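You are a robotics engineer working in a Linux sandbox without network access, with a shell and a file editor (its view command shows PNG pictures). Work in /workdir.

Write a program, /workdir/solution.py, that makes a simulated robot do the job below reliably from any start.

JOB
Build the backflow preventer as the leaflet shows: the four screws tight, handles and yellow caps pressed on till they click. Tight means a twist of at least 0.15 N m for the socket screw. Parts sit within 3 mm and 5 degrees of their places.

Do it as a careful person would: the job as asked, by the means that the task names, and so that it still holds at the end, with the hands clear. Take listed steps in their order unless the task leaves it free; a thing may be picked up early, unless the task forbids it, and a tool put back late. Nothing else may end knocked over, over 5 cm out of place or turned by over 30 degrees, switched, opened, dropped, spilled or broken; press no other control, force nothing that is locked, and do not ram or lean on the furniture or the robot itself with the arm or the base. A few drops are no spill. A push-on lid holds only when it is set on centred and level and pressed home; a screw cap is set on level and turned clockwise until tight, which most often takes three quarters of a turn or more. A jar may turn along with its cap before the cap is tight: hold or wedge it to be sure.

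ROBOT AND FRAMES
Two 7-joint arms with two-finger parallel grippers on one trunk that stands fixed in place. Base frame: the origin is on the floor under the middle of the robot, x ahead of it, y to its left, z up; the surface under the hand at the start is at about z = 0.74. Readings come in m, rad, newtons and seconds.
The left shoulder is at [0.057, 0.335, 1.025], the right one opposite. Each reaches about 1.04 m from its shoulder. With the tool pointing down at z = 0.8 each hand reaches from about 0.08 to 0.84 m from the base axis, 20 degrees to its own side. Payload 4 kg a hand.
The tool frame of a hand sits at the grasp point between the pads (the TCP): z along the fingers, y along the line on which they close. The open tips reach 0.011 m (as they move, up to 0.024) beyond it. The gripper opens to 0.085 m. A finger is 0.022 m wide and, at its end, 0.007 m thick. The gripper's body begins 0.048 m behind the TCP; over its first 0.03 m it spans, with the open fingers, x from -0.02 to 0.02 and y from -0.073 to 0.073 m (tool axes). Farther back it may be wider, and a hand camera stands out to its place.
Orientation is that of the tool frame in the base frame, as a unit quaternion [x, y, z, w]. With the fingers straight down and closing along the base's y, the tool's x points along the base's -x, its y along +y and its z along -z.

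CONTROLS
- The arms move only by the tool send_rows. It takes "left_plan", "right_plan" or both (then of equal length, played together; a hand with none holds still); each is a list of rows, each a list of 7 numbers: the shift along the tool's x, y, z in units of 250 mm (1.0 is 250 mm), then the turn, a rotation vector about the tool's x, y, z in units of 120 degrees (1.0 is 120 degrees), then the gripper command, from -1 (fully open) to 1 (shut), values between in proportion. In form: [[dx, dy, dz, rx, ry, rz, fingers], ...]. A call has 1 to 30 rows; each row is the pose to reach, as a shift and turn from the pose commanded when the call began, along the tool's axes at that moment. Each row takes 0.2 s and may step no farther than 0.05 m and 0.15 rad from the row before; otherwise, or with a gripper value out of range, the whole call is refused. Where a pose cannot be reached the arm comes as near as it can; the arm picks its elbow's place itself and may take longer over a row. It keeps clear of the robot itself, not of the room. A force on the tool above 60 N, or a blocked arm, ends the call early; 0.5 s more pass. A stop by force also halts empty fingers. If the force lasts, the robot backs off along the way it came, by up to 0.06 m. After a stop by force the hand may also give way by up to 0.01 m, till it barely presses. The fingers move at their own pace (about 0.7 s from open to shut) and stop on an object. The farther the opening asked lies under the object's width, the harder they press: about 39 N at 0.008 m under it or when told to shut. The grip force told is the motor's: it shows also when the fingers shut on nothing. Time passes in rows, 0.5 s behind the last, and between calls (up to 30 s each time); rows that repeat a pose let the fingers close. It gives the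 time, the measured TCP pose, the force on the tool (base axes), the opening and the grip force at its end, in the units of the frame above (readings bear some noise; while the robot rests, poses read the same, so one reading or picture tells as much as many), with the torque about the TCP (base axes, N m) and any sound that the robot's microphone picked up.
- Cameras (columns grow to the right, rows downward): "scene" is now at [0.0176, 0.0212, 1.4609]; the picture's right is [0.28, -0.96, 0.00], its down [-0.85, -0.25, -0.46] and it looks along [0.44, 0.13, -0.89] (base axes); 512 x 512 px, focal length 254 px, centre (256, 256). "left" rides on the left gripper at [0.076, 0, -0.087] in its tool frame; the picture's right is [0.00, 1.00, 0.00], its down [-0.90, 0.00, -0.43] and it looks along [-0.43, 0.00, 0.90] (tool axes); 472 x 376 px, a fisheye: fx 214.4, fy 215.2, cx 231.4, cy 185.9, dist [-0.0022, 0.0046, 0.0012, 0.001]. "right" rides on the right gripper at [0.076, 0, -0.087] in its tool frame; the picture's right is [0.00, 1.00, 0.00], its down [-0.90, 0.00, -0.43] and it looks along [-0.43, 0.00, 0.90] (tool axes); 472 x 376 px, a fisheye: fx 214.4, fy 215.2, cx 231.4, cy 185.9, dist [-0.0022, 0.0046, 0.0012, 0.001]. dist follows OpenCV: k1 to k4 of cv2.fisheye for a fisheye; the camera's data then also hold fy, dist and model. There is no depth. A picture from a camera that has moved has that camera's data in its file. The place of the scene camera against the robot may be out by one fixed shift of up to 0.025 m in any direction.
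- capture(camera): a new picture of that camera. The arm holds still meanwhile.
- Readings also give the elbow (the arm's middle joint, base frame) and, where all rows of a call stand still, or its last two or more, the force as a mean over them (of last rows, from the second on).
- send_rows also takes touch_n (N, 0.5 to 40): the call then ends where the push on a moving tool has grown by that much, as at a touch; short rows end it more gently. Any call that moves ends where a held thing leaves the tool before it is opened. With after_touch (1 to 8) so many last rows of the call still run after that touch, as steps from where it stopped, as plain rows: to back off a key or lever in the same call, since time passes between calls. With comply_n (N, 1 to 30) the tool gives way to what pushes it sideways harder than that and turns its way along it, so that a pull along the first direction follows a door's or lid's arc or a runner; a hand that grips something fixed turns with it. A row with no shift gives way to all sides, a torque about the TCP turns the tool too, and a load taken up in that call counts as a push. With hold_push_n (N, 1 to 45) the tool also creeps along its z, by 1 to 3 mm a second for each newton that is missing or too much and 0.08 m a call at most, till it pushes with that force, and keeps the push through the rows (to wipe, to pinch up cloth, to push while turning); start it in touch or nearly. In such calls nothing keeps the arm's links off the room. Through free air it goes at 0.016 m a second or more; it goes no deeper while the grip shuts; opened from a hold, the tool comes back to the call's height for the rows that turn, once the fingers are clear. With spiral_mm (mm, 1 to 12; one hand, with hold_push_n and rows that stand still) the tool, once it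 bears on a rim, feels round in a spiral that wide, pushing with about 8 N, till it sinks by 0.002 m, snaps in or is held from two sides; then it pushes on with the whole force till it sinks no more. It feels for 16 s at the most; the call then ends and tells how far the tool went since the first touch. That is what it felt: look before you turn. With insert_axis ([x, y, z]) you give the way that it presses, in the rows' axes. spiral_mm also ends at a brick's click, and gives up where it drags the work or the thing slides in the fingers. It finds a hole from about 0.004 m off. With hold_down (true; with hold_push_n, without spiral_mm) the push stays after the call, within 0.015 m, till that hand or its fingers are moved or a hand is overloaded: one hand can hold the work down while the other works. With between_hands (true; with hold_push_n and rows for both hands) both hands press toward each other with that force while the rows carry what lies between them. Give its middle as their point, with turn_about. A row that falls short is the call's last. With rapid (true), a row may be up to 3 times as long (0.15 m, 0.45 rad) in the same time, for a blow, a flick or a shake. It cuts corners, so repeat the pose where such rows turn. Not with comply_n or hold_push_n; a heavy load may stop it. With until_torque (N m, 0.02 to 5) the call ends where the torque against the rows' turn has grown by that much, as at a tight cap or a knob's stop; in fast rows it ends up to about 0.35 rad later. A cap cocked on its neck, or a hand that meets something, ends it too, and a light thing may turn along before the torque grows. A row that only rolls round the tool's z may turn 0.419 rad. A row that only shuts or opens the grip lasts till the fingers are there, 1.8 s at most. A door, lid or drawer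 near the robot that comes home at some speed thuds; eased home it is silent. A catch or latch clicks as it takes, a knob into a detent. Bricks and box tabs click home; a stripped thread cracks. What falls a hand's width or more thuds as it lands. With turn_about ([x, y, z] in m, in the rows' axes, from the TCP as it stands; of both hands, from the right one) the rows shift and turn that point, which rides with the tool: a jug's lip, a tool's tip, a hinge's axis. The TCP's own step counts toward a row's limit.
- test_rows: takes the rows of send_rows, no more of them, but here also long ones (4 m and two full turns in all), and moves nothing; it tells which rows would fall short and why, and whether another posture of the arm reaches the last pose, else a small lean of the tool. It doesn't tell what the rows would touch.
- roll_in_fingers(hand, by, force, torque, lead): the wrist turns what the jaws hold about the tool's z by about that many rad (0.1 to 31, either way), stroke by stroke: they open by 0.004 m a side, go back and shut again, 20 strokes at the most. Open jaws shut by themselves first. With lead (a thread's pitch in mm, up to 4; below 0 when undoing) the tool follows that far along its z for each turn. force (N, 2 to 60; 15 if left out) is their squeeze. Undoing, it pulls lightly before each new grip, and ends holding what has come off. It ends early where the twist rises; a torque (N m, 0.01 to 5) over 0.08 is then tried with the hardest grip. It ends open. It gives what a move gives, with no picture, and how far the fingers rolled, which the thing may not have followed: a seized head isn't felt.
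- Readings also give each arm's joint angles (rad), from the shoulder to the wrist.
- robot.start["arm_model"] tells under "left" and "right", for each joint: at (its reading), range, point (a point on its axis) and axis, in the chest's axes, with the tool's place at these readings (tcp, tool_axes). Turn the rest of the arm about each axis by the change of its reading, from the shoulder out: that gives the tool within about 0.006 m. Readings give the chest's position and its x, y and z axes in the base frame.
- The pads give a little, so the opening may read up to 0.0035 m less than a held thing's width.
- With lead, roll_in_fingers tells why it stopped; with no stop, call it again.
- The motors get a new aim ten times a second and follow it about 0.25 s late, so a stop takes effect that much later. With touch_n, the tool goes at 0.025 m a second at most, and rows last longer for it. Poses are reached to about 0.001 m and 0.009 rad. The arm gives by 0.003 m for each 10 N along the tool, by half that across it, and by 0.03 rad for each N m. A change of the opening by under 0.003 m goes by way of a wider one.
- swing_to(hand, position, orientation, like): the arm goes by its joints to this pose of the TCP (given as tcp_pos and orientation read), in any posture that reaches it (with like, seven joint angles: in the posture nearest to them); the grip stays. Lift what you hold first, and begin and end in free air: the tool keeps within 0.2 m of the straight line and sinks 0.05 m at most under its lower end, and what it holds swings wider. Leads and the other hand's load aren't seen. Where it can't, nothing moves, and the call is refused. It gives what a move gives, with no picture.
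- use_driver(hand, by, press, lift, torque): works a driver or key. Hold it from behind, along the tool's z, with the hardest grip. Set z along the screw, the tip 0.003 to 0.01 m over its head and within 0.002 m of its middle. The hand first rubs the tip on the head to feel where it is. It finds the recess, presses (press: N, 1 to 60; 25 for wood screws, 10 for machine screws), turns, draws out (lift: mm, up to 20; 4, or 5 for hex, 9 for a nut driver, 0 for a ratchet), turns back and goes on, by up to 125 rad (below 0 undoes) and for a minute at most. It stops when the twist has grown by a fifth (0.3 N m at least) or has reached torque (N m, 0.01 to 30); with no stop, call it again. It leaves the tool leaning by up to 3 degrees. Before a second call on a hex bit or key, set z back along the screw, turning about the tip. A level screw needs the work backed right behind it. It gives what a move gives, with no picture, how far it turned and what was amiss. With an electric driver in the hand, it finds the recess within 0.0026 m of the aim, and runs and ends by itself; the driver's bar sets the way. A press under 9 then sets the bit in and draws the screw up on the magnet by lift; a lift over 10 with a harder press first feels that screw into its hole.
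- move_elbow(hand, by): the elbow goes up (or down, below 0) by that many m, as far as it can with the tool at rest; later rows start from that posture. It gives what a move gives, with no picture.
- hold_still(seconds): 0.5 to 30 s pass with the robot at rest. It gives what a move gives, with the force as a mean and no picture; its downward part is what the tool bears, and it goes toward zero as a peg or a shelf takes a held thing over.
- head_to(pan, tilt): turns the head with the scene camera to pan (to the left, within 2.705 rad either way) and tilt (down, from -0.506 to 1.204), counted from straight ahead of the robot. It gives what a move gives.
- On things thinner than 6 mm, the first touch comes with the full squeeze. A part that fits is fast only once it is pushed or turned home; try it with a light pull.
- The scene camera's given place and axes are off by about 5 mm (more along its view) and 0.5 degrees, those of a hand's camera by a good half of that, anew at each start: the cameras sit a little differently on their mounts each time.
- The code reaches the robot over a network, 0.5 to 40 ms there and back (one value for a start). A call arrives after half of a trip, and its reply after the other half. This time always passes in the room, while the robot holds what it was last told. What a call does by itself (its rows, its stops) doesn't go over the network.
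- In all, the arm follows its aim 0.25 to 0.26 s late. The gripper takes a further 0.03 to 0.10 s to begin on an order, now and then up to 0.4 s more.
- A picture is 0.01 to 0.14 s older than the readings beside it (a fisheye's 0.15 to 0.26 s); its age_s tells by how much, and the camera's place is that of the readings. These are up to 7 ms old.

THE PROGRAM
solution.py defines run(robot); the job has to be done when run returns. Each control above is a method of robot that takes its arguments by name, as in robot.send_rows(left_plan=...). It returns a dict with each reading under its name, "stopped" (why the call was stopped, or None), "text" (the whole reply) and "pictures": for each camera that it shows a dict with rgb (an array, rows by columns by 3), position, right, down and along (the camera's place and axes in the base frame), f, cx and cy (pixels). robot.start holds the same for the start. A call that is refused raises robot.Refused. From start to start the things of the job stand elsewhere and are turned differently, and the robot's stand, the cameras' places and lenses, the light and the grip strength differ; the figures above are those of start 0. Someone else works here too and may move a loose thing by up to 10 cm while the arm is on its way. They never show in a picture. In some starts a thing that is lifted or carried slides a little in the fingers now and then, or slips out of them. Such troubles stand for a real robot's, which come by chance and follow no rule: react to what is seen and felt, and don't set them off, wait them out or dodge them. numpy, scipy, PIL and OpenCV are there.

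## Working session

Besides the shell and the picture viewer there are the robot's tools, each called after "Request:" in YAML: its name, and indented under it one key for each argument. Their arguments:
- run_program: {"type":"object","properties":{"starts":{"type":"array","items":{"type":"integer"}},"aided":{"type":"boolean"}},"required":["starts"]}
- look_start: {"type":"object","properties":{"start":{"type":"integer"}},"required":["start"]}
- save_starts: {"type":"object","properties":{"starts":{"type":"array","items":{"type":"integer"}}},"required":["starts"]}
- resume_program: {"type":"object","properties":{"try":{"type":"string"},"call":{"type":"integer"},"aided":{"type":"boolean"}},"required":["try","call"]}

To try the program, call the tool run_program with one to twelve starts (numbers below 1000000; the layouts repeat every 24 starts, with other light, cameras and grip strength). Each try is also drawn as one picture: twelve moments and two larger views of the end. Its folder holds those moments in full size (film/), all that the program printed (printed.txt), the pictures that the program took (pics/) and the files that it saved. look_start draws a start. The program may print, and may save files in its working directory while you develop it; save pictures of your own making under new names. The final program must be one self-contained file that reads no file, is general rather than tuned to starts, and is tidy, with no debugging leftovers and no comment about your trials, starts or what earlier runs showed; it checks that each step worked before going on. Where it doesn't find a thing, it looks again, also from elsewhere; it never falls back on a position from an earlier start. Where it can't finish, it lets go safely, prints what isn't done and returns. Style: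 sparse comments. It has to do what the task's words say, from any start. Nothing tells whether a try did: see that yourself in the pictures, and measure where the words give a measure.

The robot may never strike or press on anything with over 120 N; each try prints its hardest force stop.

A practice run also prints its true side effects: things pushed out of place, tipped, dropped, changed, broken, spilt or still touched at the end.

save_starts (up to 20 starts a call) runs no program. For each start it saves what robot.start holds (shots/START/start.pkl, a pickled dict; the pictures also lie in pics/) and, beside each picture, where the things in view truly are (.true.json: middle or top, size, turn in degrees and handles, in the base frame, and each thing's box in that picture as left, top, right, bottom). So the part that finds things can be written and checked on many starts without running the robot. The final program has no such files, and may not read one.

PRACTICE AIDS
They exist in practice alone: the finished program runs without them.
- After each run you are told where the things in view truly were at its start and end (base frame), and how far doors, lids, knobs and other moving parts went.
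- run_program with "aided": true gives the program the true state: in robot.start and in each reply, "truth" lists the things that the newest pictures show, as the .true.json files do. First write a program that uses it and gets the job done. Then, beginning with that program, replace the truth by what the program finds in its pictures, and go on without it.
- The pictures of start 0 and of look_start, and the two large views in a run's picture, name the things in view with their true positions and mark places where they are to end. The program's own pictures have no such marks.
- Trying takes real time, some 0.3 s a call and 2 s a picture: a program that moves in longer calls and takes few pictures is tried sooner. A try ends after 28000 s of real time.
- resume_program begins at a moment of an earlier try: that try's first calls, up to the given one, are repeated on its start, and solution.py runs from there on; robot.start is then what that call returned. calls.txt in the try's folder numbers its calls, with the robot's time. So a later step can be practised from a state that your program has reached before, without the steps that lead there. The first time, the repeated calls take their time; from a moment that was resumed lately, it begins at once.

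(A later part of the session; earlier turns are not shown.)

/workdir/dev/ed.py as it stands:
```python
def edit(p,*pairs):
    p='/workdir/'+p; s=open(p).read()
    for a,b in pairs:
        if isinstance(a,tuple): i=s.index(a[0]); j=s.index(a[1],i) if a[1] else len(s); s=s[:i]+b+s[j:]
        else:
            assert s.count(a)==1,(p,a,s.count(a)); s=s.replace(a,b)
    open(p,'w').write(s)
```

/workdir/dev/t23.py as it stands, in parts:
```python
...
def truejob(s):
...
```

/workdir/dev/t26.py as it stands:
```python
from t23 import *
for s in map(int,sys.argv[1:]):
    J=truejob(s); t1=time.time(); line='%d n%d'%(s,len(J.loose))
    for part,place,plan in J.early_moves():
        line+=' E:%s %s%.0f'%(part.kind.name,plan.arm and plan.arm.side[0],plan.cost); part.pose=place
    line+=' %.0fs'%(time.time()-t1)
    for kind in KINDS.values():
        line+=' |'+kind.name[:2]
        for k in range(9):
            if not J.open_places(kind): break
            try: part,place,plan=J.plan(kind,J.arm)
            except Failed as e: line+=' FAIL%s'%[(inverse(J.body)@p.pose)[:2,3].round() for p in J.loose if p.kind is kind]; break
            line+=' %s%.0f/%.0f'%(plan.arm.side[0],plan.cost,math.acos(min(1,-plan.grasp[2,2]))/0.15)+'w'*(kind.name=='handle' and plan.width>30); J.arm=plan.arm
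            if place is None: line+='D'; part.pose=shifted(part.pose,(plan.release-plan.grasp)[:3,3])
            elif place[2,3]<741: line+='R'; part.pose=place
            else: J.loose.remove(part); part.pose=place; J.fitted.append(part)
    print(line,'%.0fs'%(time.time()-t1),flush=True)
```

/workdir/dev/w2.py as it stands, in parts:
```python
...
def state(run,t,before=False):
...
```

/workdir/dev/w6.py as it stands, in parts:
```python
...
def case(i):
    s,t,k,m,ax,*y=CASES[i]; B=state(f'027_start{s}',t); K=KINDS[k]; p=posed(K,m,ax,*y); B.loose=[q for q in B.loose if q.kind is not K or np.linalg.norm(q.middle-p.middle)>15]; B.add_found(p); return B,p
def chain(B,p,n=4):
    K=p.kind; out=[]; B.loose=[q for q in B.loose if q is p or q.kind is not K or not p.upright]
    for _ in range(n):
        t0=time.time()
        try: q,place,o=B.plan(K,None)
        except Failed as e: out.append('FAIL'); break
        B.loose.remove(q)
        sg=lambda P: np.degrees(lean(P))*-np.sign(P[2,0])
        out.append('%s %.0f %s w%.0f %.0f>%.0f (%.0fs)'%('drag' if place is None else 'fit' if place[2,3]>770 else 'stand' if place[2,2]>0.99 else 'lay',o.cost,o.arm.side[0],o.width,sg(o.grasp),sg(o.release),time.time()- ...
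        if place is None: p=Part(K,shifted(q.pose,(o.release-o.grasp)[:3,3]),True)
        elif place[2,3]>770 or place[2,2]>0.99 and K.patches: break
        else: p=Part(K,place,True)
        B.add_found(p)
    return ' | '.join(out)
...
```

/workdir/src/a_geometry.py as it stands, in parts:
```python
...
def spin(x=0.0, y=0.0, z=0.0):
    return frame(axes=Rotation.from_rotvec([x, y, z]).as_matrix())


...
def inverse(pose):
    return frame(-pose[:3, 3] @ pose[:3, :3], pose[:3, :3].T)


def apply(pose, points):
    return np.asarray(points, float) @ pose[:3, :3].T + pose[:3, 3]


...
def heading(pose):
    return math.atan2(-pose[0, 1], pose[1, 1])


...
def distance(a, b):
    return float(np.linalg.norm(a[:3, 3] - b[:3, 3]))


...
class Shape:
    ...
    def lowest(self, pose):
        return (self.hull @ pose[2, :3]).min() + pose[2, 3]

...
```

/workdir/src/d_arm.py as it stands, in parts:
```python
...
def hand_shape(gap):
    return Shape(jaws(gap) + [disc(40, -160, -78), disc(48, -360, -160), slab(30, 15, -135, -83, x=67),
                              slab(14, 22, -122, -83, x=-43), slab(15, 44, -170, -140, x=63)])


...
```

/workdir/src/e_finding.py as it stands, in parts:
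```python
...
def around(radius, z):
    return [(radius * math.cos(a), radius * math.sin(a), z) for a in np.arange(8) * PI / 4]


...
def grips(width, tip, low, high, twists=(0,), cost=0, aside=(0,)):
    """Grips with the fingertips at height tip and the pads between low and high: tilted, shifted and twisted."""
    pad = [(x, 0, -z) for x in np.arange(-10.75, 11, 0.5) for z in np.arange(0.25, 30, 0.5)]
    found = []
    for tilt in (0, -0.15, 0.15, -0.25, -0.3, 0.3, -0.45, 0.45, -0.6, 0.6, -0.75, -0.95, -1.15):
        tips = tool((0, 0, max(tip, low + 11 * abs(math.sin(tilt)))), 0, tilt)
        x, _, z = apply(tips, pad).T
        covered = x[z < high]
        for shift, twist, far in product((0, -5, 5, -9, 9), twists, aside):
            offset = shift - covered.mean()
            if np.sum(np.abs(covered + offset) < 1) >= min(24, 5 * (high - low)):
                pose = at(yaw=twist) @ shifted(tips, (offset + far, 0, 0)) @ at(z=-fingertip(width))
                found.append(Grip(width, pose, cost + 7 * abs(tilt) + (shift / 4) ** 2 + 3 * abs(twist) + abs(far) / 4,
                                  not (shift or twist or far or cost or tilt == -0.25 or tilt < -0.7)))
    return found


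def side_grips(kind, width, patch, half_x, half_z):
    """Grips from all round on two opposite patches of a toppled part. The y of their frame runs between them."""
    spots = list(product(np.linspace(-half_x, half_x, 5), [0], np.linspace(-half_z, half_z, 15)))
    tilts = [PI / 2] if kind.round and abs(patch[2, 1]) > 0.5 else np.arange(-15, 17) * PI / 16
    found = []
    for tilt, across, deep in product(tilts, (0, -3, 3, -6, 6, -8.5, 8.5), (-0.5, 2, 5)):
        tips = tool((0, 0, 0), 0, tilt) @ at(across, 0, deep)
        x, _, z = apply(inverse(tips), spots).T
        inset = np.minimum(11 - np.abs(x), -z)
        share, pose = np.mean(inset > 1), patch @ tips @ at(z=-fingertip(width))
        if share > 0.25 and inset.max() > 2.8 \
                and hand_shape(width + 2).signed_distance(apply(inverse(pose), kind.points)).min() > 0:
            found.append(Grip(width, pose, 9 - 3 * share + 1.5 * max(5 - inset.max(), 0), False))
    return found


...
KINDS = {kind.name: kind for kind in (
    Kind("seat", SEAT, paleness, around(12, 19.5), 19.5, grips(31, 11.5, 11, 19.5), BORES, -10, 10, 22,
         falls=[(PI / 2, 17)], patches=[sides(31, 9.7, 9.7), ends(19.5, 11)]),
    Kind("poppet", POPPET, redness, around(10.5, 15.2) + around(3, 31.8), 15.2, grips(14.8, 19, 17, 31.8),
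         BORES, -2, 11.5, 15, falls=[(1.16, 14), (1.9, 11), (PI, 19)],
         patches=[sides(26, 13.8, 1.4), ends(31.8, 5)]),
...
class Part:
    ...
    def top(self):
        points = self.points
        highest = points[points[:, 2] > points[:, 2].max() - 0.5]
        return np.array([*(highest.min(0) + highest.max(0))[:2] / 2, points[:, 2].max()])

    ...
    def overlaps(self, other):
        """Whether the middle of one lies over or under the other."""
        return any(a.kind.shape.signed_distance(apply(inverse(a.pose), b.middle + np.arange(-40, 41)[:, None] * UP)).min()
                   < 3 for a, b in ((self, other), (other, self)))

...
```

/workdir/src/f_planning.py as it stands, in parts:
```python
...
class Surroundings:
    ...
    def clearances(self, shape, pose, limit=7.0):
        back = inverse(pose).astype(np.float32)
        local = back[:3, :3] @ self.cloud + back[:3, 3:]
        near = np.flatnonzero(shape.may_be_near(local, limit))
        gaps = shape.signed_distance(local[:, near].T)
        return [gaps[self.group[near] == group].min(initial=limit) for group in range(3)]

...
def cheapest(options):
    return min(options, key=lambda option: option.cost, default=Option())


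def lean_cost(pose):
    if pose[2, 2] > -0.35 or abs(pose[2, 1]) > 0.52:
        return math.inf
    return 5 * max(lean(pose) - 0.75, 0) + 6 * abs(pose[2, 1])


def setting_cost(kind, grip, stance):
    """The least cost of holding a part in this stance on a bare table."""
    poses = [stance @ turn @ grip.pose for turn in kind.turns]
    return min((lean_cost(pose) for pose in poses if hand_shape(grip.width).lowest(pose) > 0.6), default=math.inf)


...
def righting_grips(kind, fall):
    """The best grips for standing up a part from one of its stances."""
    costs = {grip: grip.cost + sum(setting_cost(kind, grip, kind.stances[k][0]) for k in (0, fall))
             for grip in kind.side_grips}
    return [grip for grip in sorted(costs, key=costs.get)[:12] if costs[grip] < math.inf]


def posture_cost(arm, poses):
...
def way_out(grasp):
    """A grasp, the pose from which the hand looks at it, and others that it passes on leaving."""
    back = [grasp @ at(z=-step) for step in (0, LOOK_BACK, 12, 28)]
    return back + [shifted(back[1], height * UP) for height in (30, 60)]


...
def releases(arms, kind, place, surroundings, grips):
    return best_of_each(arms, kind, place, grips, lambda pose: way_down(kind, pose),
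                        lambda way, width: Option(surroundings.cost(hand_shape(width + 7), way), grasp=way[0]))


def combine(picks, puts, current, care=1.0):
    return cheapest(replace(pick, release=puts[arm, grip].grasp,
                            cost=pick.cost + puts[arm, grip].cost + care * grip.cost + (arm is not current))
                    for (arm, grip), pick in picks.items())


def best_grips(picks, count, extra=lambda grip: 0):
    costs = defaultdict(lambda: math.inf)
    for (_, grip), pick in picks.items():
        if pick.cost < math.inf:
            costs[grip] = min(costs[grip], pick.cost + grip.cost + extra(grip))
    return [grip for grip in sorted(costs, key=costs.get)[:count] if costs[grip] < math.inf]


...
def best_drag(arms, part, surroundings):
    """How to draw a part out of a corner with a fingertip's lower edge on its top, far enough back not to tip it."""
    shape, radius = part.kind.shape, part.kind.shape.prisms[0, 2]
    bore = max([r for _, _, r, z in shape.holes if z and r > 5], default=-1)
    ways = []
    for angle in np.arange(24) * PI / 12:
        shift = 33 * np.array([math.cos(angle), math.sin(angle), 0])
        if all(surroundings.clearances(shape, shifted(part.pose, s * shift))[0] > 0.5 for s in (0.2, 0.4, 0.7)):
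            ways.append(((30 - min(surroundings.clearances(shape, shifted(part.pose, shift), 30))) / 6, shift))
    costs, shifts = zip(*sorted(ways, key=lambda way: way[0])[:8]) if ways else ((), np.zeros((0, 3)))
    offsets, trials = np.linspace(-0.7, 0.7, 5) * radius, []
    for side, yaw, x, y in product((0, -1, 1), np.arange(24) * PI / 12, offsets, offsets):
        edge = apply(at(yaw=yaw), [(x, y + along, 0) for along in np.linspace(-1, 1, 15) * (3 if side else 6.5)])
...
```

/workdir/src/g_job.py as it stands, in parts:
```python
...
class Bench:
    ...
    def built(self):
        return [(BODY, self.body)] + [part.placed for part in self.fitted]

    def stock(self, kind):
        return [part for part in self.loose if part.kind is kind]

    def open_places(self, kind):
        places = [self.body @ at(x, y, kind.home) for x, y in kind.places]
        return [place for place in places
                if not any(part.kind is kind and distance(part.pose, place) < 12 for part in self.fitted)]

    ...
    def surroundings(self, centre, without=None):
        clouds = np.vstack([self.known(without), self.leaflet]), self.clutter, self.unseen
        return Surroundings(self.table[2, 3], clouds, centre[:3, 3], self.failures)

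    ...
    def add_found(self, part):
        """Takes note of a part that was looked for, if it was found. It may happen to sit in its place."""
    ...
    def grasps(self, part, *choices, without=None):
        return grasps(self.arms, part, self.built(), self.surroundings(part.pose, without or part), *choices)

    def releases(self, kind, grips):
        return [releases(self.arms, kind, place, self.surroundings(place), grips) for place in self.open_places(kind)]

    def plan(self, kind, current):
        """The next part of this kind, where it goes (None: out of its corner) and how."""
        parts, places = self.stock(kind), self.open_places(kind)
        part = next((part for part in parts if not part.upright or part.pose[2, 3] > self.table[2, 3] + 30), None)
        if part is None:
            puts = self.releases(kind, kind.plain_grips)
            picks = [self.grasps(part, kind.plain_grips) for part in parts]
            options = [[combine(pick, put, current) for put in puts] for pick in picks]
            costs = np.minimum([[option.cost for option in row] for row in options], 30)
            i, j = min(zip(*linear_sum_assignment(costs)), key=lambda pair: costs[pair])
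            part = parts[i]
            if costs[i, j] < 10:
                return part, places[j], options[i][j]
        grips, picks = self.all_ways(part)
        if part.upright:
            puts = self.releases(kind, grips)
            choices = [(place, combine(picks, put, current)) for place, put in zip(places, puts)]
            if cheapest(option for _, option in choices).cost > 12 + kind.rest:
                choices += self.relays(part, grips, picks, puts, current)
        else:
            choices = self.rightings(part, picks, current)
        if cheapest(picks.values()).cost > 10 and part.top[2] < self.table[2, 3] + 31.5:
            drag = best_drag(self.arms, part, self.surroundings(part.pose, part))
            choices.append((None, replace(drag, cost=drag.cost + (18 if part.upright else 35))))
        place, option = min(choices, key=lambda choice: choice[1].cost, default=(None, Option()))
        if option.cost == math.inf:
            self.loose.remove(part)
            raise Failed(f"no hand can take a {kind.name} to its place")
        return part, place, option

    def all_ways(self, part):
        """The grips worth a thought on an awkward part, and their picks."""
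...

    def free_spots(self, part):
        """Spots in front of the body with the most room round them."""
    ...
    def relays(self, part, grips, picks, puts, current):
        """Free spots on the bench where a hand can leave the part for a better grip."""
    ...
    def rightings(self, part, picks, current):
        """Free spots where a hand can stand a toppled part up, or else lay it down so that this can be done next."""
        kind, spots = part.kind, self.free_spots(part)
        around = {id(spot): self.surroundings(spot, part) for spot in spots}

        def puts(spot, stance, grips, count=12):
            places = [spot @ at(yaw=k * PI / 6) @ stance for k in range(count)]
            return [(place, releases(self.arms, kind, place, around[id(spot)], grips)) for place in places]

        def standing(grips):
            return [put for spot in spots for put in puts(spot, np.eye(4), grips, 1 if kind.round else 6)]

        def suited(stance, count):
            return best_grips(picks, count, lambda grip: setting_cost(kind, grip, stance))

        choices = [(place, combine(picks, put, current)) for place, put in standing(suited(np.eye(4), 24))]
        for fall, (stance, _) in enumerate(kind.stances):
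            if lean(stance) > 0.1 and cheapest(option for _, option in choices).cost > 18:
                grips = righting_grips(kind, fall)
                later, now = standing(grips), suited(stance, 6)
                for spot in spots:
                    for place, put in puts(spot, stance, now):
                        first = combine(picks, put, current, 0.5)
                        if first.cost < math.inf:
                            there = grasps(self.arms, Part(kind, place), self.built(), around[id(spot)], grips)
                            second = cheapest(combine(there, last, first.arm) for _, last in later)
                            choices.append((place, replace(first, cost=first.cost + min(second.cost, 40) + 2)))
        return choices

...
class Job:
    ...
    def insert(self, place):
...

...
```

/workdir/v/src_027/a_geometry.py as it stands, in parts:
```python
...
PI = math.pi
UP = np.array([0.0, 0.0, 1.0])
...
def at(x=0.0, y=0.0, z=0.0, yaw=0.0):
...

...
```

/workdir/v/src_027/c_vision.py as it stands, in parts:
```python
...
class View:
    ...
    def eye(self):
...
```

```bash
cd /workdir && export OMP_NUM_THREADS=1 OPENBLAS_NUM_THREADS=1 && cat dev/w2.py dev/t23.py dev/w4.py dev/mkdrop.py dev/lg2.sh; cat > dev/w7.py <<'EOF'
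from w6 import *
for i in map(int,sys.argv[1:]):
    B,p=case(i); K=p.kind
    print(i,K.name,(inverse(B.body)@p.pose)[:3,3].round(),'side grips',len(K.side_grips),{g.width for g in K.side_grips}, 'lowest', K.shape.lowest(p.pose))
    g,picks=B.all_ways(p)
    ok=[(o.cost,gr.width,a.side) for (a,gr),o in picks.items() if o.cost<math.inf]
    print(' picks',len(ok),sorted(ok)[:5])
    for f in range(len(K.stances)): print(' stance',f,len(righting_grips(K,f)),[ (gr.width) for gr in righting_grips(K,f)])
    print(' setting upright',sum(setting_cost(K,gr,np.eye(4))<math.inf for gr in K.side_grips))
    print(' spots',[ (inverse(B.body)@s)[:2,3].round() for s in B.free_spots(p)])
EOF
timeout 550 python3 dev/w7.py 5 7 13 8
```

```text
# cache the survey result of a run
from runs import *
from t23 import R
import os
def survey(run):
    f=f'/workdir/cache/{run}.pkl'; b,ms=mounts(run); st=next(stream(f'/workdir/runs/{run}/calls.pkl'))[2]
    t0=float([x for x in open(f'/workdir/runs/{run}/log.txt') if 'calibrated' in x][0].split()[0])
    if not os.path.exists(f):
        V=shots(run,0,t0+0.1)[1]; V=V[:15]+V[-1:]
        lf=find_leaflet(V[3:8],b); B=Bench(Job(R(st)).arms,b,lf)
        for l in open(f'/workdir/runs/{run}/log.txt'):
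            m=re.search(r'found (.*) [-0-9.]+ \[(.*)\] (-?\d+)',l)
            if m and float(l.split()[0])<=t0+0.1: B.loose.append(Part(KINDS.get(m.group(1),BLOCK),at(*map(float,m.group(2).split()),np.radians(float(m.group(3))))))
        B.map_clutter(V); pickle.dump((lf,[(p.kind.name,p.pose) for p in B.loose],B.clutter,B.unseen),open(f,'wb'))
    lf,loose,cl,un=pickle.load(open(f,'rb')); B=Bench(Job(R(st)).arms,b,lf)
    B.loose=[Part(KINDS.get(n,BLOCK),p) for n,p in loose]; B.clutter,B.unseen=cl,un; B.t0=t0
    return B
def state(run,t,before=False):
    B=survey(run); cur=None; b=B.body
    if before: B.before=[v.without([p.placed for p in B.loose]) for v in shots(run,0,B.t0)[1][:8]]
    for l in open(f'/workdir/runs/{run}/log.txt'):
        if not l.strip() or not re.match(r' *[0-9.]+ #',l) or float(l.split()[0])>=t-0.01: continue
        m=re.search(r'PLAN (\w+) .*\+\d+ \[(.*)\] -> (\[(.*)\]|None)',l)
        if m:
            src=b@at(*map(float,m.group(2).split())); B.loose=[p for p in B.loose if not(p.kind.name==m.group(1) and distance(p.pose,src)<8)]
            if m.group(4): cur=Part(KINDS[m.group(1)],b@at(*map(float,m.group(4).split())))
        if ' DONE' in l and cur: B.fitted.append(cur); cur=None
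    return B
if __name__=='__main__':
    os.makedirs('/workdir/cache',exist_ok=True)
    for r in sys.argv[1:]: B=survey(r); print(r,len(B.loose),len(B.clutter),flush=True)
from data import *
C=pickle.load(open('v/cal24.pkl','rb'))
NAMES={'check seat':'seat','check poppet':'poppet','cover gasket':'gasket','domed cover':'cover','socket screw':'screw','wing handle':'handle','test cap':'cap'}
import data
class R:
    def __init__(s,st): s.start=st
def truejob(s):
    if not os.path.exists(f'v/T{s}.pkl'): pickle.dump(load(s)[3],open(f'v/T{s}.pkl','wb'))
    T=pickle.load(open(f'v/T{s}.pkl','rb')); b,MM,lf=C[s][:3]; b=b.copy(); b[2,3]=800
    J=Bench(Job(R(pickle.load(open(f'shots/{s}/start.pkl','rb')))).arms,b,lf); J.arm=None
    for t in T:
        if t['name'] in NAMES:
            k=KINDS[NAMES[t['name']]]; p=Part(k,at(t['centre'][0]*1000,t['centre'][1]*1000,740+k.rest,heading(b) if k.round else np.radians(t['yaw']+90)))
            if not any(distance(p.pose,q.pose)<5 for q in J.loose): J.loose.append(p)
    return J
from w1 import *
import os
from w2 import state
import core
for s in sys.argv[1:]:
    s,*ts=s.split(':'); run=s if '_' in s else f'027_start{s}'; b,C=cases(run); seen=[]
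    for _,t,k,vs,T in C:
        if ts and not any(abs(t-float(x))<2 for x in ts): continue
        c=np.array(T['centre'])*1000; aim=apply(vs[0].tool,(0,0,55)); near=np.linalg.norm((aim-c)[:2])<45
        if not ts and any(np.linalg.norm(aim-a)<12 for a in seen): continue
        seen.append(aim); B=state(run,t); K=KINDS[k]
        B.loose=[p for p in B.loose if p.kind is not K or not near or np.linalg.norm(p.middle-c)>20]
        aim=np.mean([apply(v.tool,(0,0,55)) for v in vs],0) if not near else c+(2,-2,0)
        t0=time.time(); core.VERB[0]=VERB[0]=0; out=[]
        import t31; t31.log=lambda *a: out.append(' '.join(map(str,a))); B.find_exactly.__func__.__globals__['log']=t31.log
        p=B.find_exactly(vs,Part(K,at(*(aim-K.middle))))
        print(s,t,k,'true',(c,T['tilt']) if near else 'none','->',p and (p.middle.round(1),round(np.degrees(np.arccos(p.pose[2,2])))),'%.0fs'%(time.time()-t0),*('\n'.join(o.split('\n')[:1+int(os.environ.get('N',3))]).replace('   sightings','') for o in out),flush=True)
import pickle,sys,json
# usage: mkdrop.py '{start: "seat*,poppet*", ...}'   (* = drop once, ! = the cornered one, T = tighten)
plan=eval(sys.argv[1]); table=[]
for s,todo in plan.items():
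    st=pickle.load(open(f'/workdir/shots/{s}/start.pkl','rb')); table.append((list(st['left_tcp_pos'])+list(st['right_tcp_pos']),todo,s))
open('/workdir/dev/drop.py','w').write('''

TABLE_ = %r
SEED_ = %s
_send = Arm.send
DROP = [None]
def send(self, rows, **options):
    if self.load and DROP[0] is not None:
        if DROP[0] < len(rows) and not options:
            k, DROP[0], load, self.load = DROP[0], None, self.load, None
            self.command, shut = float(1 - 2 * (load.width + 8) / OPEN), self.command
            plan = [[*map(float, row), shut if i < k else self.command] for i, row in enumerate(rows[:k + 3])]
            self.call(self.robot.send_rows, **{self.side + "_plan": plan})
            log('DROPPED', load.part.kind.name, (self.pose @ load.held)[:3, 3])
            self.fingers(load.width + 8)
            raise Failed('dropped')
        DROP[0] = max(DROP[0] - len(rows), 0)
    _send(self, rows, **options)
Arm.send = send
def build(self):
    here = np.array(list(self.robot.start['left_tcp_pos']) + list(self.robot.start['right_tcp_pos']))
    _, todo, s = min(TABLE_, key=lambda t: np.linalg.norm(here - t[0]))
    rng = np.random.default_rng(s + SEED_)
    self.survey()
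    for item in todo.split(','):
        try:
            if item == 'T': self.tighten(); continue
            kind = KINDS[item.strip('*!')]
            if '!' in item:
                part = min(self.bench.stock(kind), key=lambda p: distance(p.pose, self.bench.table))
                self.bench.fitted += [Part(kind, p) for p in self.bench.open_places(kind)[1:]]
                self.bench.loose = [p for p in self.bench.loose if p is part or p.kind is not kind]
            DROP[0] = int(rng.integers(3, 21)) if '*' in item else None
            log('ITEM', item, DROP[0])
            self.persist(self.fit_next, kind, tries=3)
            log('DONE', item)
        except Failed as trouble:
            log('GAVE UP', item, trouble); print('GAVE UP', item, trouble)
        if _CLOCK[0] > %s: break
Job.build = build
'''%(table,sys.argv[2],sys.argv[3]))
grep -v '    \. ' runs/$1/log.txt | grep -v '   found\|   push\| body \| flange \|calibrated\|   sightings' | sed -e "s/array(\[ */[/g" -e "s/\])/]/g" -e "s/'size': \[[^]]*\], //" -e "s/'foot_top_z.*//" -e "s/'centre': //" -e "s/  */ /g" -e "s/ #[0-9]*//" | cut -c1-${2:-170}
5 cap [-22. 141. -52.] side grips 529 {16, 15.6} lowest 740.6089637399097
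 picks 0 []
 stance 0 12 [16, 16, 16, 16, 16, 16, 16, 16, 16, 16, 16, 16]
 stance 1 1 [16]
 stance 2 0 []
 setting upright 115
 spots [array([-215.,   75.]), array([-245.,   30.]), array([-230.,  -15.])]
7 screw [-92.  -0. -56.] side grips 725 {8, 33, 13} lowest 740.6871009661979
 picks 3 [(np.float64(3.2534867704801007), 33, 'right'), (np.float64(4.991458570586247), 33, 'right'), (np.float64(9.040392867794818), 33, 'right')]
 stance 0 12 [13, 13, 13, 13, 13, 13, 13, 13, 13, 13, 13, 13]
 stance 1 12 [13, 13, 13, 13, 13, 13, 13, 13, 13, 13, 13, 13]
 stance 2 0 []
 setting upright 180
 spots [array([-170.,    0.]), array([-215.,   15.]), array([-125.,   30.])]
13 screw [-70.  43. -27.] side grips 725 {8, 33, 13} lowest 740.0
 picks 430 [(np.float64(0.013235076481238041), 8, 'left'), (np.float64(0.013235076481238041), 8, 'left'), (np.float64(0.05109896722547639), 8, 'left'), (np.float64(0.07125332491188859), 8, 'left'), (np.float64(0.07125332491188859), 8, 'left')]
 stance 0 12 [13, 13, 13, 13, 13, 13, 13, 13, 13, 13, 13, 13]
 stance 1 12 [13, 13, 13, 13, 13, 13, 13, 13, 13, 13, 13, 13]
 stance 2 0 []
 setting upright 180
 spots [array([-185.,   15.]), array([-230.,   15.]), array([-170.,   60.])]
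8 gasket [-12.  -6.   0.] side grips 0 set() lowest 800.0
 picks 53 [(np.float64(4.629257651076295), 55.8, 'left'), (np.float64(5.00365823639616), 55.8, 'left'), (np.float64(5.079829045465781), 55.8, 'left'), (np.float64(5.1891080437342305), 55.8, 'right'), (np.float64(5.233822748090007), 55.8, 'left')]
 stance 0 0 []
 stance 1 0 []
 setting upright 0
 spots [array([-110.,  120.]), array([-185.,   60.]), array([-260.,   60.])]
```

```bash
cd /workdir && export OMP_NUM_THREADS=1 OPENBLAS_NUM_THREADS=1 && cat > dev/w7.py <<'EOF'
from w6 import *
for i in map(int,sys.argv[1:]):
    B,p=case(i); K=p.kind
    print(i,K.name,(inverse(B.body)@p.pose)[:3,3].round(), [(q.kind.name,(inverse(B.body)@q.pose)[:2,3].round()) for q in B.loose if q is not p and distance(q.pose,p.pose)<60])
    g,picks=B.all_ways(p)
    for f,(st,_) in enumerate(K.stances):
        su=best_grips(picks,6,lambda grip: setting_cost(K,grip,st))
        print(' stance',f,'suited',[(gr.width,round(setting_cost(K,gr,st),1)) for gr in su], 'lowest',K.shape.lowest(st), st[2,3])
        spot=B.free_spots(p)[0]
        for k in range(0,12,3):
            place=spot@at(yaw=k*PI/6)@st
            put=releases(B.arms,K,place,B.surroundings(spot,p),su)
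            print('    ',k,'put',round(cheapest(put.values()).cost,1),'comb',combine(picks,put,None).cost)
    ch=B.rightings(p,picks,None); print(len(ch),sorted(o.cost for _,o in ch)[:4])
EOF
timeout 550 python3 dev/w7.py 7 13
```

```text
7 screw [-92.  -0. -56.] []
 stance 0 suited [] lowest 0.0 0.0
     0 put inf comb inf
     3 put inf comb inf
     6 put inf comb inf
     9 put inf comb inf
 stance 1 suited [] lowest 0.0 2.912736826510601
     0 put inf comb inf
     3 put inf comb inf
     6 put inf comb inf
     9 put inf comb inf
 stance 2 suited [] lowest 0.0 33.0
     0 put inf comb inf
     3 put inf comb inf
     6 put inf comb inf
     9 put inf comb inf
3 [inf, inf, inf]
13 screw [-70.  43. -27.] [('screw', array([-100.,   21.]))]
 stance 0 suited [] lowest 0.0 0.0
     0 put inf comb inf
     3 put inf comb inf
     6 put inf comb inf
     9 put inf comb inf
 stance 1 suited [] lowest 0.0 2.912736826510601
     0 put inf comb inf
     3 put inf comb inf
     6 put inf comb inf
     9 put inf comb inf
 stance 2 suited [(8, np.float64(0.0)), (8, np.float64(0.0)), (8, np.float64(0.0)), (8, np.float64(0.0)), (8, np.float64(0.0)), (8, np.float64(0.0))] lowest 0.0 33.0
     0 put 0.0 comb 8.243973092161799
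     3 put 0.0 comb 8.243973092161799
     6 put 0.0 comb 8.243973092161799
     9 put 0.0 comb 8.243973092161799
3 [np.float64(inf), np.float64(inf), np.float64(inf)]
```

```bash
cd /workdir && export OMP_NUM_THREADS=1 OPENBLAS_NUM_THREADS=1 && cat > dev/w7.py <<'EOF'
from w6 import *
from collections import Counter
for i in map(int,sys.argv[1:]):
    B,p=case(i); K=p.kind; S=B.surroundings(p.pose,p); c=Counter()
    print((inverse(B.body)@p.pose).round(2), [(q.kind.name,(inverse(B.body)@q.pose)[:2,3].round()) for q in B.loose if q is not p and distance(q.pose,p.pose)<90])
    for g,turn in product(K.side_grips,K.turns):
        G=p.pose@turn@g.pose
        if lean_cost(G)==math.inf: continue
        if hand_shape(g.width).lowest(G)<740.6: c[g.width,'table']+=1; continue
        way=way_out(G); pc=min(posture_cost(a,way[:2]) for a in B.arms)
        if pc==math.inf: c[g.width,'posture']+=1; continue
        cl=[S.clearances(hand_shape(g.width+7),w)[0] for w in way]
        c[g.width,'known %d'%np.argmax(np.array(cl)<0.5) if min(cl)<0.5 else 'ok']+=1
    print(sorted(c.items()))
EOF
timeout 550 python3 dev/w7.py 7 5; cat dev/t31.py | head -30
```

```text
[[  0.09  -0.66   0.74 -92.44]
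 [  0.08   0.75   0.66  -0.01]
 [ -0.99   0.     0.12 -56.37]
 [  0.     0.     0.     1.  ]] [('seat', array([-104.,  -59.])), ('screw', array([-46., -63.]))]
[((8, 'known 0'), 6), ((8, 'table'), 944), ((13, 'known 0'), 60), ((13, 'posture'), 9), ((13, 'table'), 1371), ((33, 'known 0'), 4), ((33, 'ok'), 3), ((33, 'table'), 119)]
[[  0.     0.89   0.45 -22.34]
 [ -0.     0.45  -0.89 140.62]
 [ -1.     0.     0.   -52.  ]
 [  0.     0.     0.     1.  ]] [('seat', array([-38.,  79.])), ('key in its block', array([-32., 225.]))]
[((15.6, 'known 0'), 85), ((15.6, 'posture'), 15), ((15.6, 'table'), 89), ((16, 'known 0'), 128), ((16, 'posture'), 12), ((16, 'table'), 1718)]
from core import *
def stream(p):
    f=open(p,'rb')
    while True:
        try: yield pickle.load(f)
        except EOFError: return
if __name__=='__main__':
  a=cv2.imread('v/a.png')[...,::-1]
  caps=[r for n,k,r in stream('runs/025_start1/calls.pkl') if n=='capture' and k['camera']=='left']
  c7=[r for n,k,r in stream('runs/025_start7/calls.pkl') if n=='capture'][-1]
  p=caps[-6]['pictures']['left']['rgb']; q=list(c7['pictures'].values())[0]['rgb']
  save('v/b.png',np.vstack([a,tile([cv2.resize(p[130:330,130:330],(400,400),interpolation=cv2.INTER_CUBIC),cv2.resize(q[100:300,130:330],(400,400),interpolation=cv2.INTER_CUBIC)],2)]))
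```

```bash
cd /workdir && export OMP_NUM_THREADS=1 OPENBLAS_NUM_THREADS=1 && cat > /tmp/e.py <<'EOF'
import sys; sys.path.insert(0,'dev')
from ed import edit
edit('src/e_finding.py',("(0, -3, 3, -6, 6, -8.5, 8.5), (-0.5, 2, 5))","(0, -3, 3, -6, 6, -8.5, 8.5), (-0.5, 1.5, 3, 5))"))
edit('src/g_job.py',
("""    def releases(self, kind, grips):
        return [releases(self.arms, kind, place, self.surroundings(place), grips) for place in self.open_places(kind)]
""","""    def releases(self, kind, grips, without=None):
        return [releases(self.arms, kind, place, self.surroundings(place, without), grips)
                for place in self.open_places(kind)]
"""),
("            puts = self.releases(kind, grips)\n","            puts = self.releases(kind, grips, part)\n"),
("""                later, now = standing(grips), suited(stance, 6)
                for spot in spots:
                    for place, put in puts(spot, stance, now):
                        first = combine(picks, put, current, 0.5)
                        if first.cost < math.inf:
                            there = grasps(self.arms, Part(kind, place), self.built(), around[id(spot)], grips)
                            second = cheapest(combine(there, last, first.arm) for _, last in later)
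                            choices.append((place, replace(first, cost=first.cost + min(second.cost, 40) + 2)))
""","""                drop = 0 if suited(stance, 1) else 5
                later, now = standing(grips), suited(at(z=drop) @ stance, 6)
                for spot in spots:
                    for place, put in puts(spot, at(z=drop) @ stance, now):
                        first = combine(picks, put, current, 0.5)
                        if first.cost < math.inf:
                            there = grasps(self.arms, Part(kind, at(z=-drop) @ place), self.built(), around[id(spot)], grips)
                            second = cheapest(combine(there, last, first.arm) for _, last in later)
                            choices.append((place, replace(first, cost=first.cost + min(second.cost, 40) + 2 + drop)))
"""))
EOF
python3 /tmp/e.py; cat dev/core.py; sed -i 's/        else: p=Part(K,place,True)/        else: p=Part(K,shifted(place,(740-K.shape.lowest(place))*UP),True)/' dev/w6.py; timeout 550 python3 dev/w6.py 7 13 8 9
```

```text
import glob,pickle,time,json,sys
for _f in sorted(glob.glob('/workdir/src/*.py')): exec(compile(open(_f).read(),_f,'exec'),globals())
np.set_printoptions(precision=2,suppress=True,linewidth=170)
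def save(name,im): cv2.imwrite(name,np.ascontiguousarray(np.clip(im,0,255).astype(np.uint8)[...,::-1]))
def tile(ims,cols):
    h=max(i.shape[0] for i in ims); w=max(i.shape[1] for i in ims)
    W=np.zeros((h*((len(ims)+cols-1)//cols),w*cols,3),np.uint8)
    for k,i in enumerate(ims):
        if i.ndim==2: i=np.dstack([i]*3)
        W[k//cols*h:k//cols*h+i.shape[0],k%cols*w:k%cols*w+i.shape[1]]=np.clip(i,0,255)
    return W
def crop(view,shape,pose,size=200,pad=1.35,others=(),dots=True,gamma=1.0):
    pts=view.project(apply(pose,shape.surface(5))); c=(pts.min(0)+pts.max(0))/2; h=max((pts.max(0)-pts.min(0)).max()/2*pad,8)
    u=np.linspace(-h,h,size); im=view.sample(np.dstack(np.meshgrid(u,u))+c); im=np.ascontiguousarray((255*(np.clip(im,0,255)/255)**gamma).astype(np.uint8))
    if dots:
        for p in view.project(apply(pose,view.outline(shape,pose,others)[0])): 
            q=((p-c)/h+1)/2*(size-1); cv2.circle(im,(int(round(q[0])),int(round(q[1]))),0,(255,0,255),-1)
    return im
def label(im,t):
    im=np.ascontiguousarray(np.clip(im,0,255).astype(np.uint8)); cv2.putText(im,t,(2,11),0,0.38,(255,255,255),3); cv2.putText(im,t,(2,11),0,0.38,(200,0,0),1); return im
VERB=[0]
def log(*a):
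    if VERB[0]: print(*a)
7 screw 0.12 [-92.  -0. -56.] 1029 lay 25 r w8 -7>-7 (5s) | stand 10 r w13 49>-34 (2s)
13 screw -1.00 [-70.  43. -27.] 1029 lay 26 r w8 45>-52 (31s) | stand 10 r w13 49>-34 (2s)
8 gasket 1.00 [-12.  -6.   0.] 0 fit 18 l w19 0>0 (1s)
9 gasket 1.00 [-174.  191.  -44.] 0 fit 12 r w19 -5>0 (0s)
```

```bash
cd /workdir && export OMP_NUM_THREADS=1 OPENBLAS_NUM_THREADS=1 && cat > dev/w7.py <<'EOF'
from w6 import *
K=KINDS['gasket']
for name,pose in (('table',at(-150,30,-60,0.4)),('table close',at(-70,-60,-60,0.3)),('on poppets',at(4,9,30,0.2)),('tilted',at(-12,5,22,0.1)@spin(y=-0.35)),('stuck',at(1,1,10,0.03)),('lean',at(-52,5,-36,0.1)@spin(y=-1.0))):
    B=state('027_start6',200); B.loose=[q for q in B.loose if q.kind.name not in('seat','poppet','gasket')]
    for k in ('seat','poppet'): B.fitted+=[Part(KINDS[k],p) for p in B.open_places(KINDS[k])]
    p=Part(K,B.body@pose,True); B.loose=[q for q in B.loose if not q.overlaps(p)]; B.add_found(p); print(name,chain(B,p),flush=True)
EOF
(timeout 550 python3 dev/w7.py > /tmp/o1 2>&1 &) ; timeout 550 python3 dev/t26.py 0 1 2 3 4 5 6 7 8 9 10 11; cat /tmp/o1
```

```text
0 n15 2s |se l5/0 r6/1 |po l1/0 l0/0 |ga r8/0 |co r2/1 |sc r0/0 r1/1 l1/0 l0/0 |ha r1/0 l8/0w |ca l1/1 r1/0 l7/2 29s
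1 n15 1s |se l4/0 r4/0 |po r0/0 r0/0 |ga r8/1 |co r2/0 |sc r0/0 r0/0 r1/0 r1/0 |ha r0/0 l2/0 |ca l0/0 r1/0 r4/3 17s
2 n15 E:screw r10 16s |se l7/2 r7/2 |po r2/1 r2/2 |ga r11/4 |co r7/3 |sc r1/1 l3/1 l4/3 r5/3 |ha r2/1 l4/1 |ca l1/1 l3/2 r27/5D r3/2 86s
3 n15 4s |se r4/0 r4/0 |po r0/0 l1/0 |ga l7/0 |co r2/0 |sc r0/0 r0/0 l1/0 l1/0 |ha l1/0 l9/0w |ca l0/0 l1/0 l1/0 39s
4 n15 2s |se l4/0 l4/0 |po l0/0 l3/1 |ga l7/0 |co r2/0 |sc r0/0 r0/0 r1/0 l1/0 |ha l1/0 l2/1 |ca l0/0 l1/0 r1/0 26s
5 n15 3s |se l5/0 l7/2 |po l0/0 r1/0 |ga r7/0 |co r1/0 |sc r0/0 r0/0 r1/0 l1/0 |ha l1/0 l3/2 |ca l0/0 l0/0 r8/1 33s
6 n15 2s |se r4/0 r5/1 |po r1/0 l1/0 |ga r8/0 |co r1/0 |sc r0/0 l1/0 l0/0 l2/1 |ha l1/0 l7/0w |ca l0/0 l0/0 l1/0 23s
7 n15 2s |se l4/0 l3/0 |po l0/0 l0/0 |ga l7/0 |co r3/1 |sc r0/0 l1/0 l0/0 l1/1 |ha l0/0 l2/1 |ca l0/0 l0/0 l0/0 16s
8 n15 9s |se l4/0 l3/0 |po l0/0 l0/0 |ga r8/0 |co r1/0 |sc r0/0 r0/0 r0/0 r1/0 |ha r8/1 r3/2 |ca r0/0 l1/0 l13/5R l0/0 48s
9 n15 20s |se l4/0 l8/2 |po l0/0 l0/0 |ga l7/0 |co r2/0 |sc r0/0 r0/0 r0/0 r0/0 |ha l2/0 l3/2 |ca l0/0 l0/0 l36/5D l7/3 112s
10 n15 4s |se l4/0 l3/0 |po l0/0 l0/0 |ga r8/0 |co r1/0 |sc r0/0 r0/0 l1/0 l0/0 |ha l4/2 FAIL[] |ca l1/0 r1/0 r0/0 24s
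11 n15 0s |se l4/0 l4/0 |po l0/0 l0/0 |ga l7/0 |co l2/0 |sc l0/0 l0/0 l0/0 l3/2 |ha l1/0 l2/1 |ca l0/0 l0/0 l1/0 12s
table fit 13 r w56 0>0 (1s)
table close FAIL
on poppets fit 8 r w56 0>0 (1s)
tilted fit 13 r w56 22>9 (1s)
stuck fit 28 r w56 0>0 (2s)
lean FAIL
```

```bash
cd /workdir && export OMP_NUM_THREADS=1 OPENBLAS_NUM_THREADS=1 && python3 - <<'EOF'
import sys; sys.path.insert(0,'dev')
from ed import edit
edit('src/e_finding.py',("not (shift or twist or far or cost or tilt == -0.25 or tilt < -0.7)","not (shift or twist or far or tilt == -0.25 or tilt < -0.7)"))
EOF
cat > dev/w8.py <<'EOF'
from t23 import *
J=truejob(10)
for k in ('seat','poppet','gasket','cover','screw'):
    J.fitted+=[Part(KINDS[k],p) for p in J.open_places(KINDS[k])]
J.loose=[p for p in J.loose if p.kind.name in('handle','cap')]
print([(p.kind.name,(inverse(J.body)@p.pose)[:2,3].round(),round(np.degrees(heading(inverse(J.body)@p.pose)))) for p in J.loose])
for p in J.stock(KINDS['handle']):
    g,picks=J.all_ways(p); print(sorted((round(o.cost,1),gr.width,a.side,round(gr.cost,1)) for (a,gr),o in picks.items())[:5])
    puts=J.releases(p.kind,g,p); print('comb',[combine(picks,put,None).cost for put in puts], 'relay',[o.cost for _,o in J.relays(p,g,picks,puts,None)][:7],'drag',best_drag(J.arms,p,J.surroundings(p.pose,p)).cost)
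EOF
(timeout 550 python3 dev/w7.py > /tmp/o1 2>&1 &) ; timeout 550 python3 dev/w8.py; sleep 5; cat /tmp/o1; ls runs | grep start10; bash dev/lg2.sh 026_start10 | grep -n -i "handle\|cap" | head -20
```

```text
[('handle', array([-30.,  88.]), 17), ('handle', array([-43., -98.]), -94), ('cap', array([-168.,  -26.]), 0), ('cap', array([-261.,   72.]), 0), ('cap', array([-224.,   21.]), 0)]
[(inf, 18, 'left', 0.0), (inf, 18, 'left', 0.9), (inf, 18, 'left', 0.9), (inf, 18, 'left', 1.1), (inf, 18, 'left', 1.1)]
comb [np.float64(inf), np.float64(inf)] relay [np.float64(inf), np.float64(inf), np.float64(inf), np.float64(inf), np.float64(inf), np.float64(inf), np.float64(inf)] drag inf
[(np.float64(0.8), 18, 'left', 5.6), (np.float64(0.8), 18, 'left', 6.7), (np.float64(0.8), 18, 'left', 9.1), (np.float64(0.8), 18, 'left', 10.2), (np.float64(0.8), 18, 'right', 6.7)]
comb [np.float64(4.979360276058907), np.float64(5.104919316351021)] relay [np.float64(6.999260748450028), np.float64(7.437238619354229), np.float64(7.167533328668445), np.float64(7.131258511794929), np.float64(7.478868329222207), np.float64(7.3119824108791756), np.float64(7.747208762396244)] drag inf
table fit 13 r w56 0>0 (1s)
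table close stand 15 r w19 0>0 (2s) | fit 9 r w56 0>0 (0s)
on poppets fit 8 r w56 0>0 (1s)
tilted fit 13 r w56 22>9 (1s)
stuck fit 28 r w56 0>0 (2s)
lean FAIL
016_start10
018_start10
027_start10grep: runs/026_start10/log.txt: No such file or directory
```

```bash
cd /workdir && export OMP_NUM_THREADS=1 OPENBLAS_NUM_THREADS=1 && python3 - <<'EOF'
import sys; sys.path.insert(0,'dev')
from ed import edit
edit('src/f_planning.py',("    bore = max([r for _, _, r, z in shape.holes if z and r > 5], default=-1)\n",
"    bore = max([r for _, _, r, z in shape.holes if r > 5 and apply(part.pose, z * UP)[2] > part.top[2] - 1], default=-1)\n"))
EOF
cat dev/u10.py; (timeout 550 python3 dev/t26.py 12 13 14 15 16 17 > /tmp/o1 2>&1 &) ; timeout 550 python3 dev/t26.py 10 18 19 20 21 22 23; sleep 5; cat /tmp/o1
```

```text
from runs import *
import core
from t23 import R
def bench(run,t):
    b,ms=mounts(run); st=next(stream(f'runs/{run}/calls.pkl'))[2]
    B=Bench(Job(R(st)).arms,b,b@at(100,0,-60))
    L=open(f'runs/{run}/log.txt').read().split('\n'); cur=None
    for l in L:
        if not l.strip() or float(l.split()[0])>t: continue
        m=re.search(r'PLAN (\w+) .* -> \[(.*)\]',l)
        if m: cur=Part(KINDS[m.group(1)],b@at(*map(float,m.group(2).split())))
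        if 'inspect' in l: B.fitted.append(cur)
    return B
if __name__=='__main__':
  for run,t0,t1,k in (('026_start16',430,447,'screw'),('026_start16',477,495,'screw'),('026_start23',1160,1180,'handle'))[int(sys.argv[1])::2]:
    b,V=shots(run,t0,t1); V=[v for v in V if v.gap>80][:8]; V0=shots(run,0,120)[1]
    B=bench(run,t0); K=KINDS[k]; F=B.fitted; B.fitted=[]; B.take_stock(V0[:15],[BLOCK,*KINDS.values()]); B.map_clutter(V0[:15]); B.fitted=F; B.loose=[]
    B.take_stock(V,[K]); B.loose=[p for p in B.loose if p.score>0.4]; print(' standing',[(p.pose[:2,3],round(p.score,2)) for p in B.loose])
    t=time.time(); F=B.find_lost(V,K); print('%.0fs'%(time.time()-t),len(B.loose))
    for p in F[:6]: print('   %.2f %.2f'%(p.score,p.weight),p.middle,p.pose[:3,2])
10 n15 5s |se l4/0 l3/0 |po l0/0 l0/0 |ga r8/0 |co r1/0 |sc r0/0 r0/0 l1/0 l0/0 |ha l4/2 r26/6D r5/2 |ca r0/0 r0/0 r0/0 63s
Traceback (most recent call last):
  File "/workdir/dev/t26.py", line 3, in <module>
    J=truejob(s); t1=time.time(); line='%d n%d'%(s,len(J.loose))
  File "/workdir/dev/t23.py", line 8, in truejob
    if not os.path.exists(f'v/T{s}.pkl'): pickle.dump(load(s)[3],open(f'v/T{s}.pkl','wb'))
                                                      ~~~~^^^
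  File "/workdir/dev/data.py", line 4, in load
    d=sorted(glob.glob(f'/workdir/runs/018_start{s}'))[-1]; S=pickle.load(open(d+'/shots.pkl','rb'))
      ~~~~~~~~~~~~~~~~~~~~~~~~~~~~~~~~~~~~~~~~~~~~~~~~^^^^
IndexError: list index out of rangeTraceback (most recent call last):
  File "/workdir/dev/t26.py", line 3, in <module>
    J=truejob(s); t1=time.time(); line='%d n%d'%(s,len(J.loose))
  File "/workdir/dev/t23.py", line 8, in truejob
    if not os.path.exists(f'v/T{s}.pkl'): pickle.dump(load(s)[3],open(f'v/T{s}.pkl','wb'))
                                                      ~~~~^^^
  File "/workdir/dev/data.py", line 4, in load
    d=sorted(glob.glob(f'/workdir/runs/018_start{s}'))[-1]; S=pickle.load(open(d+'/shots.pkl','rb'))
      ~~~~~~~~~~~~~~~~~~~~~~~~~~~~~~~~~~~~~~~~~~~~~~~~^^^^
IndexError: list index out of range
```

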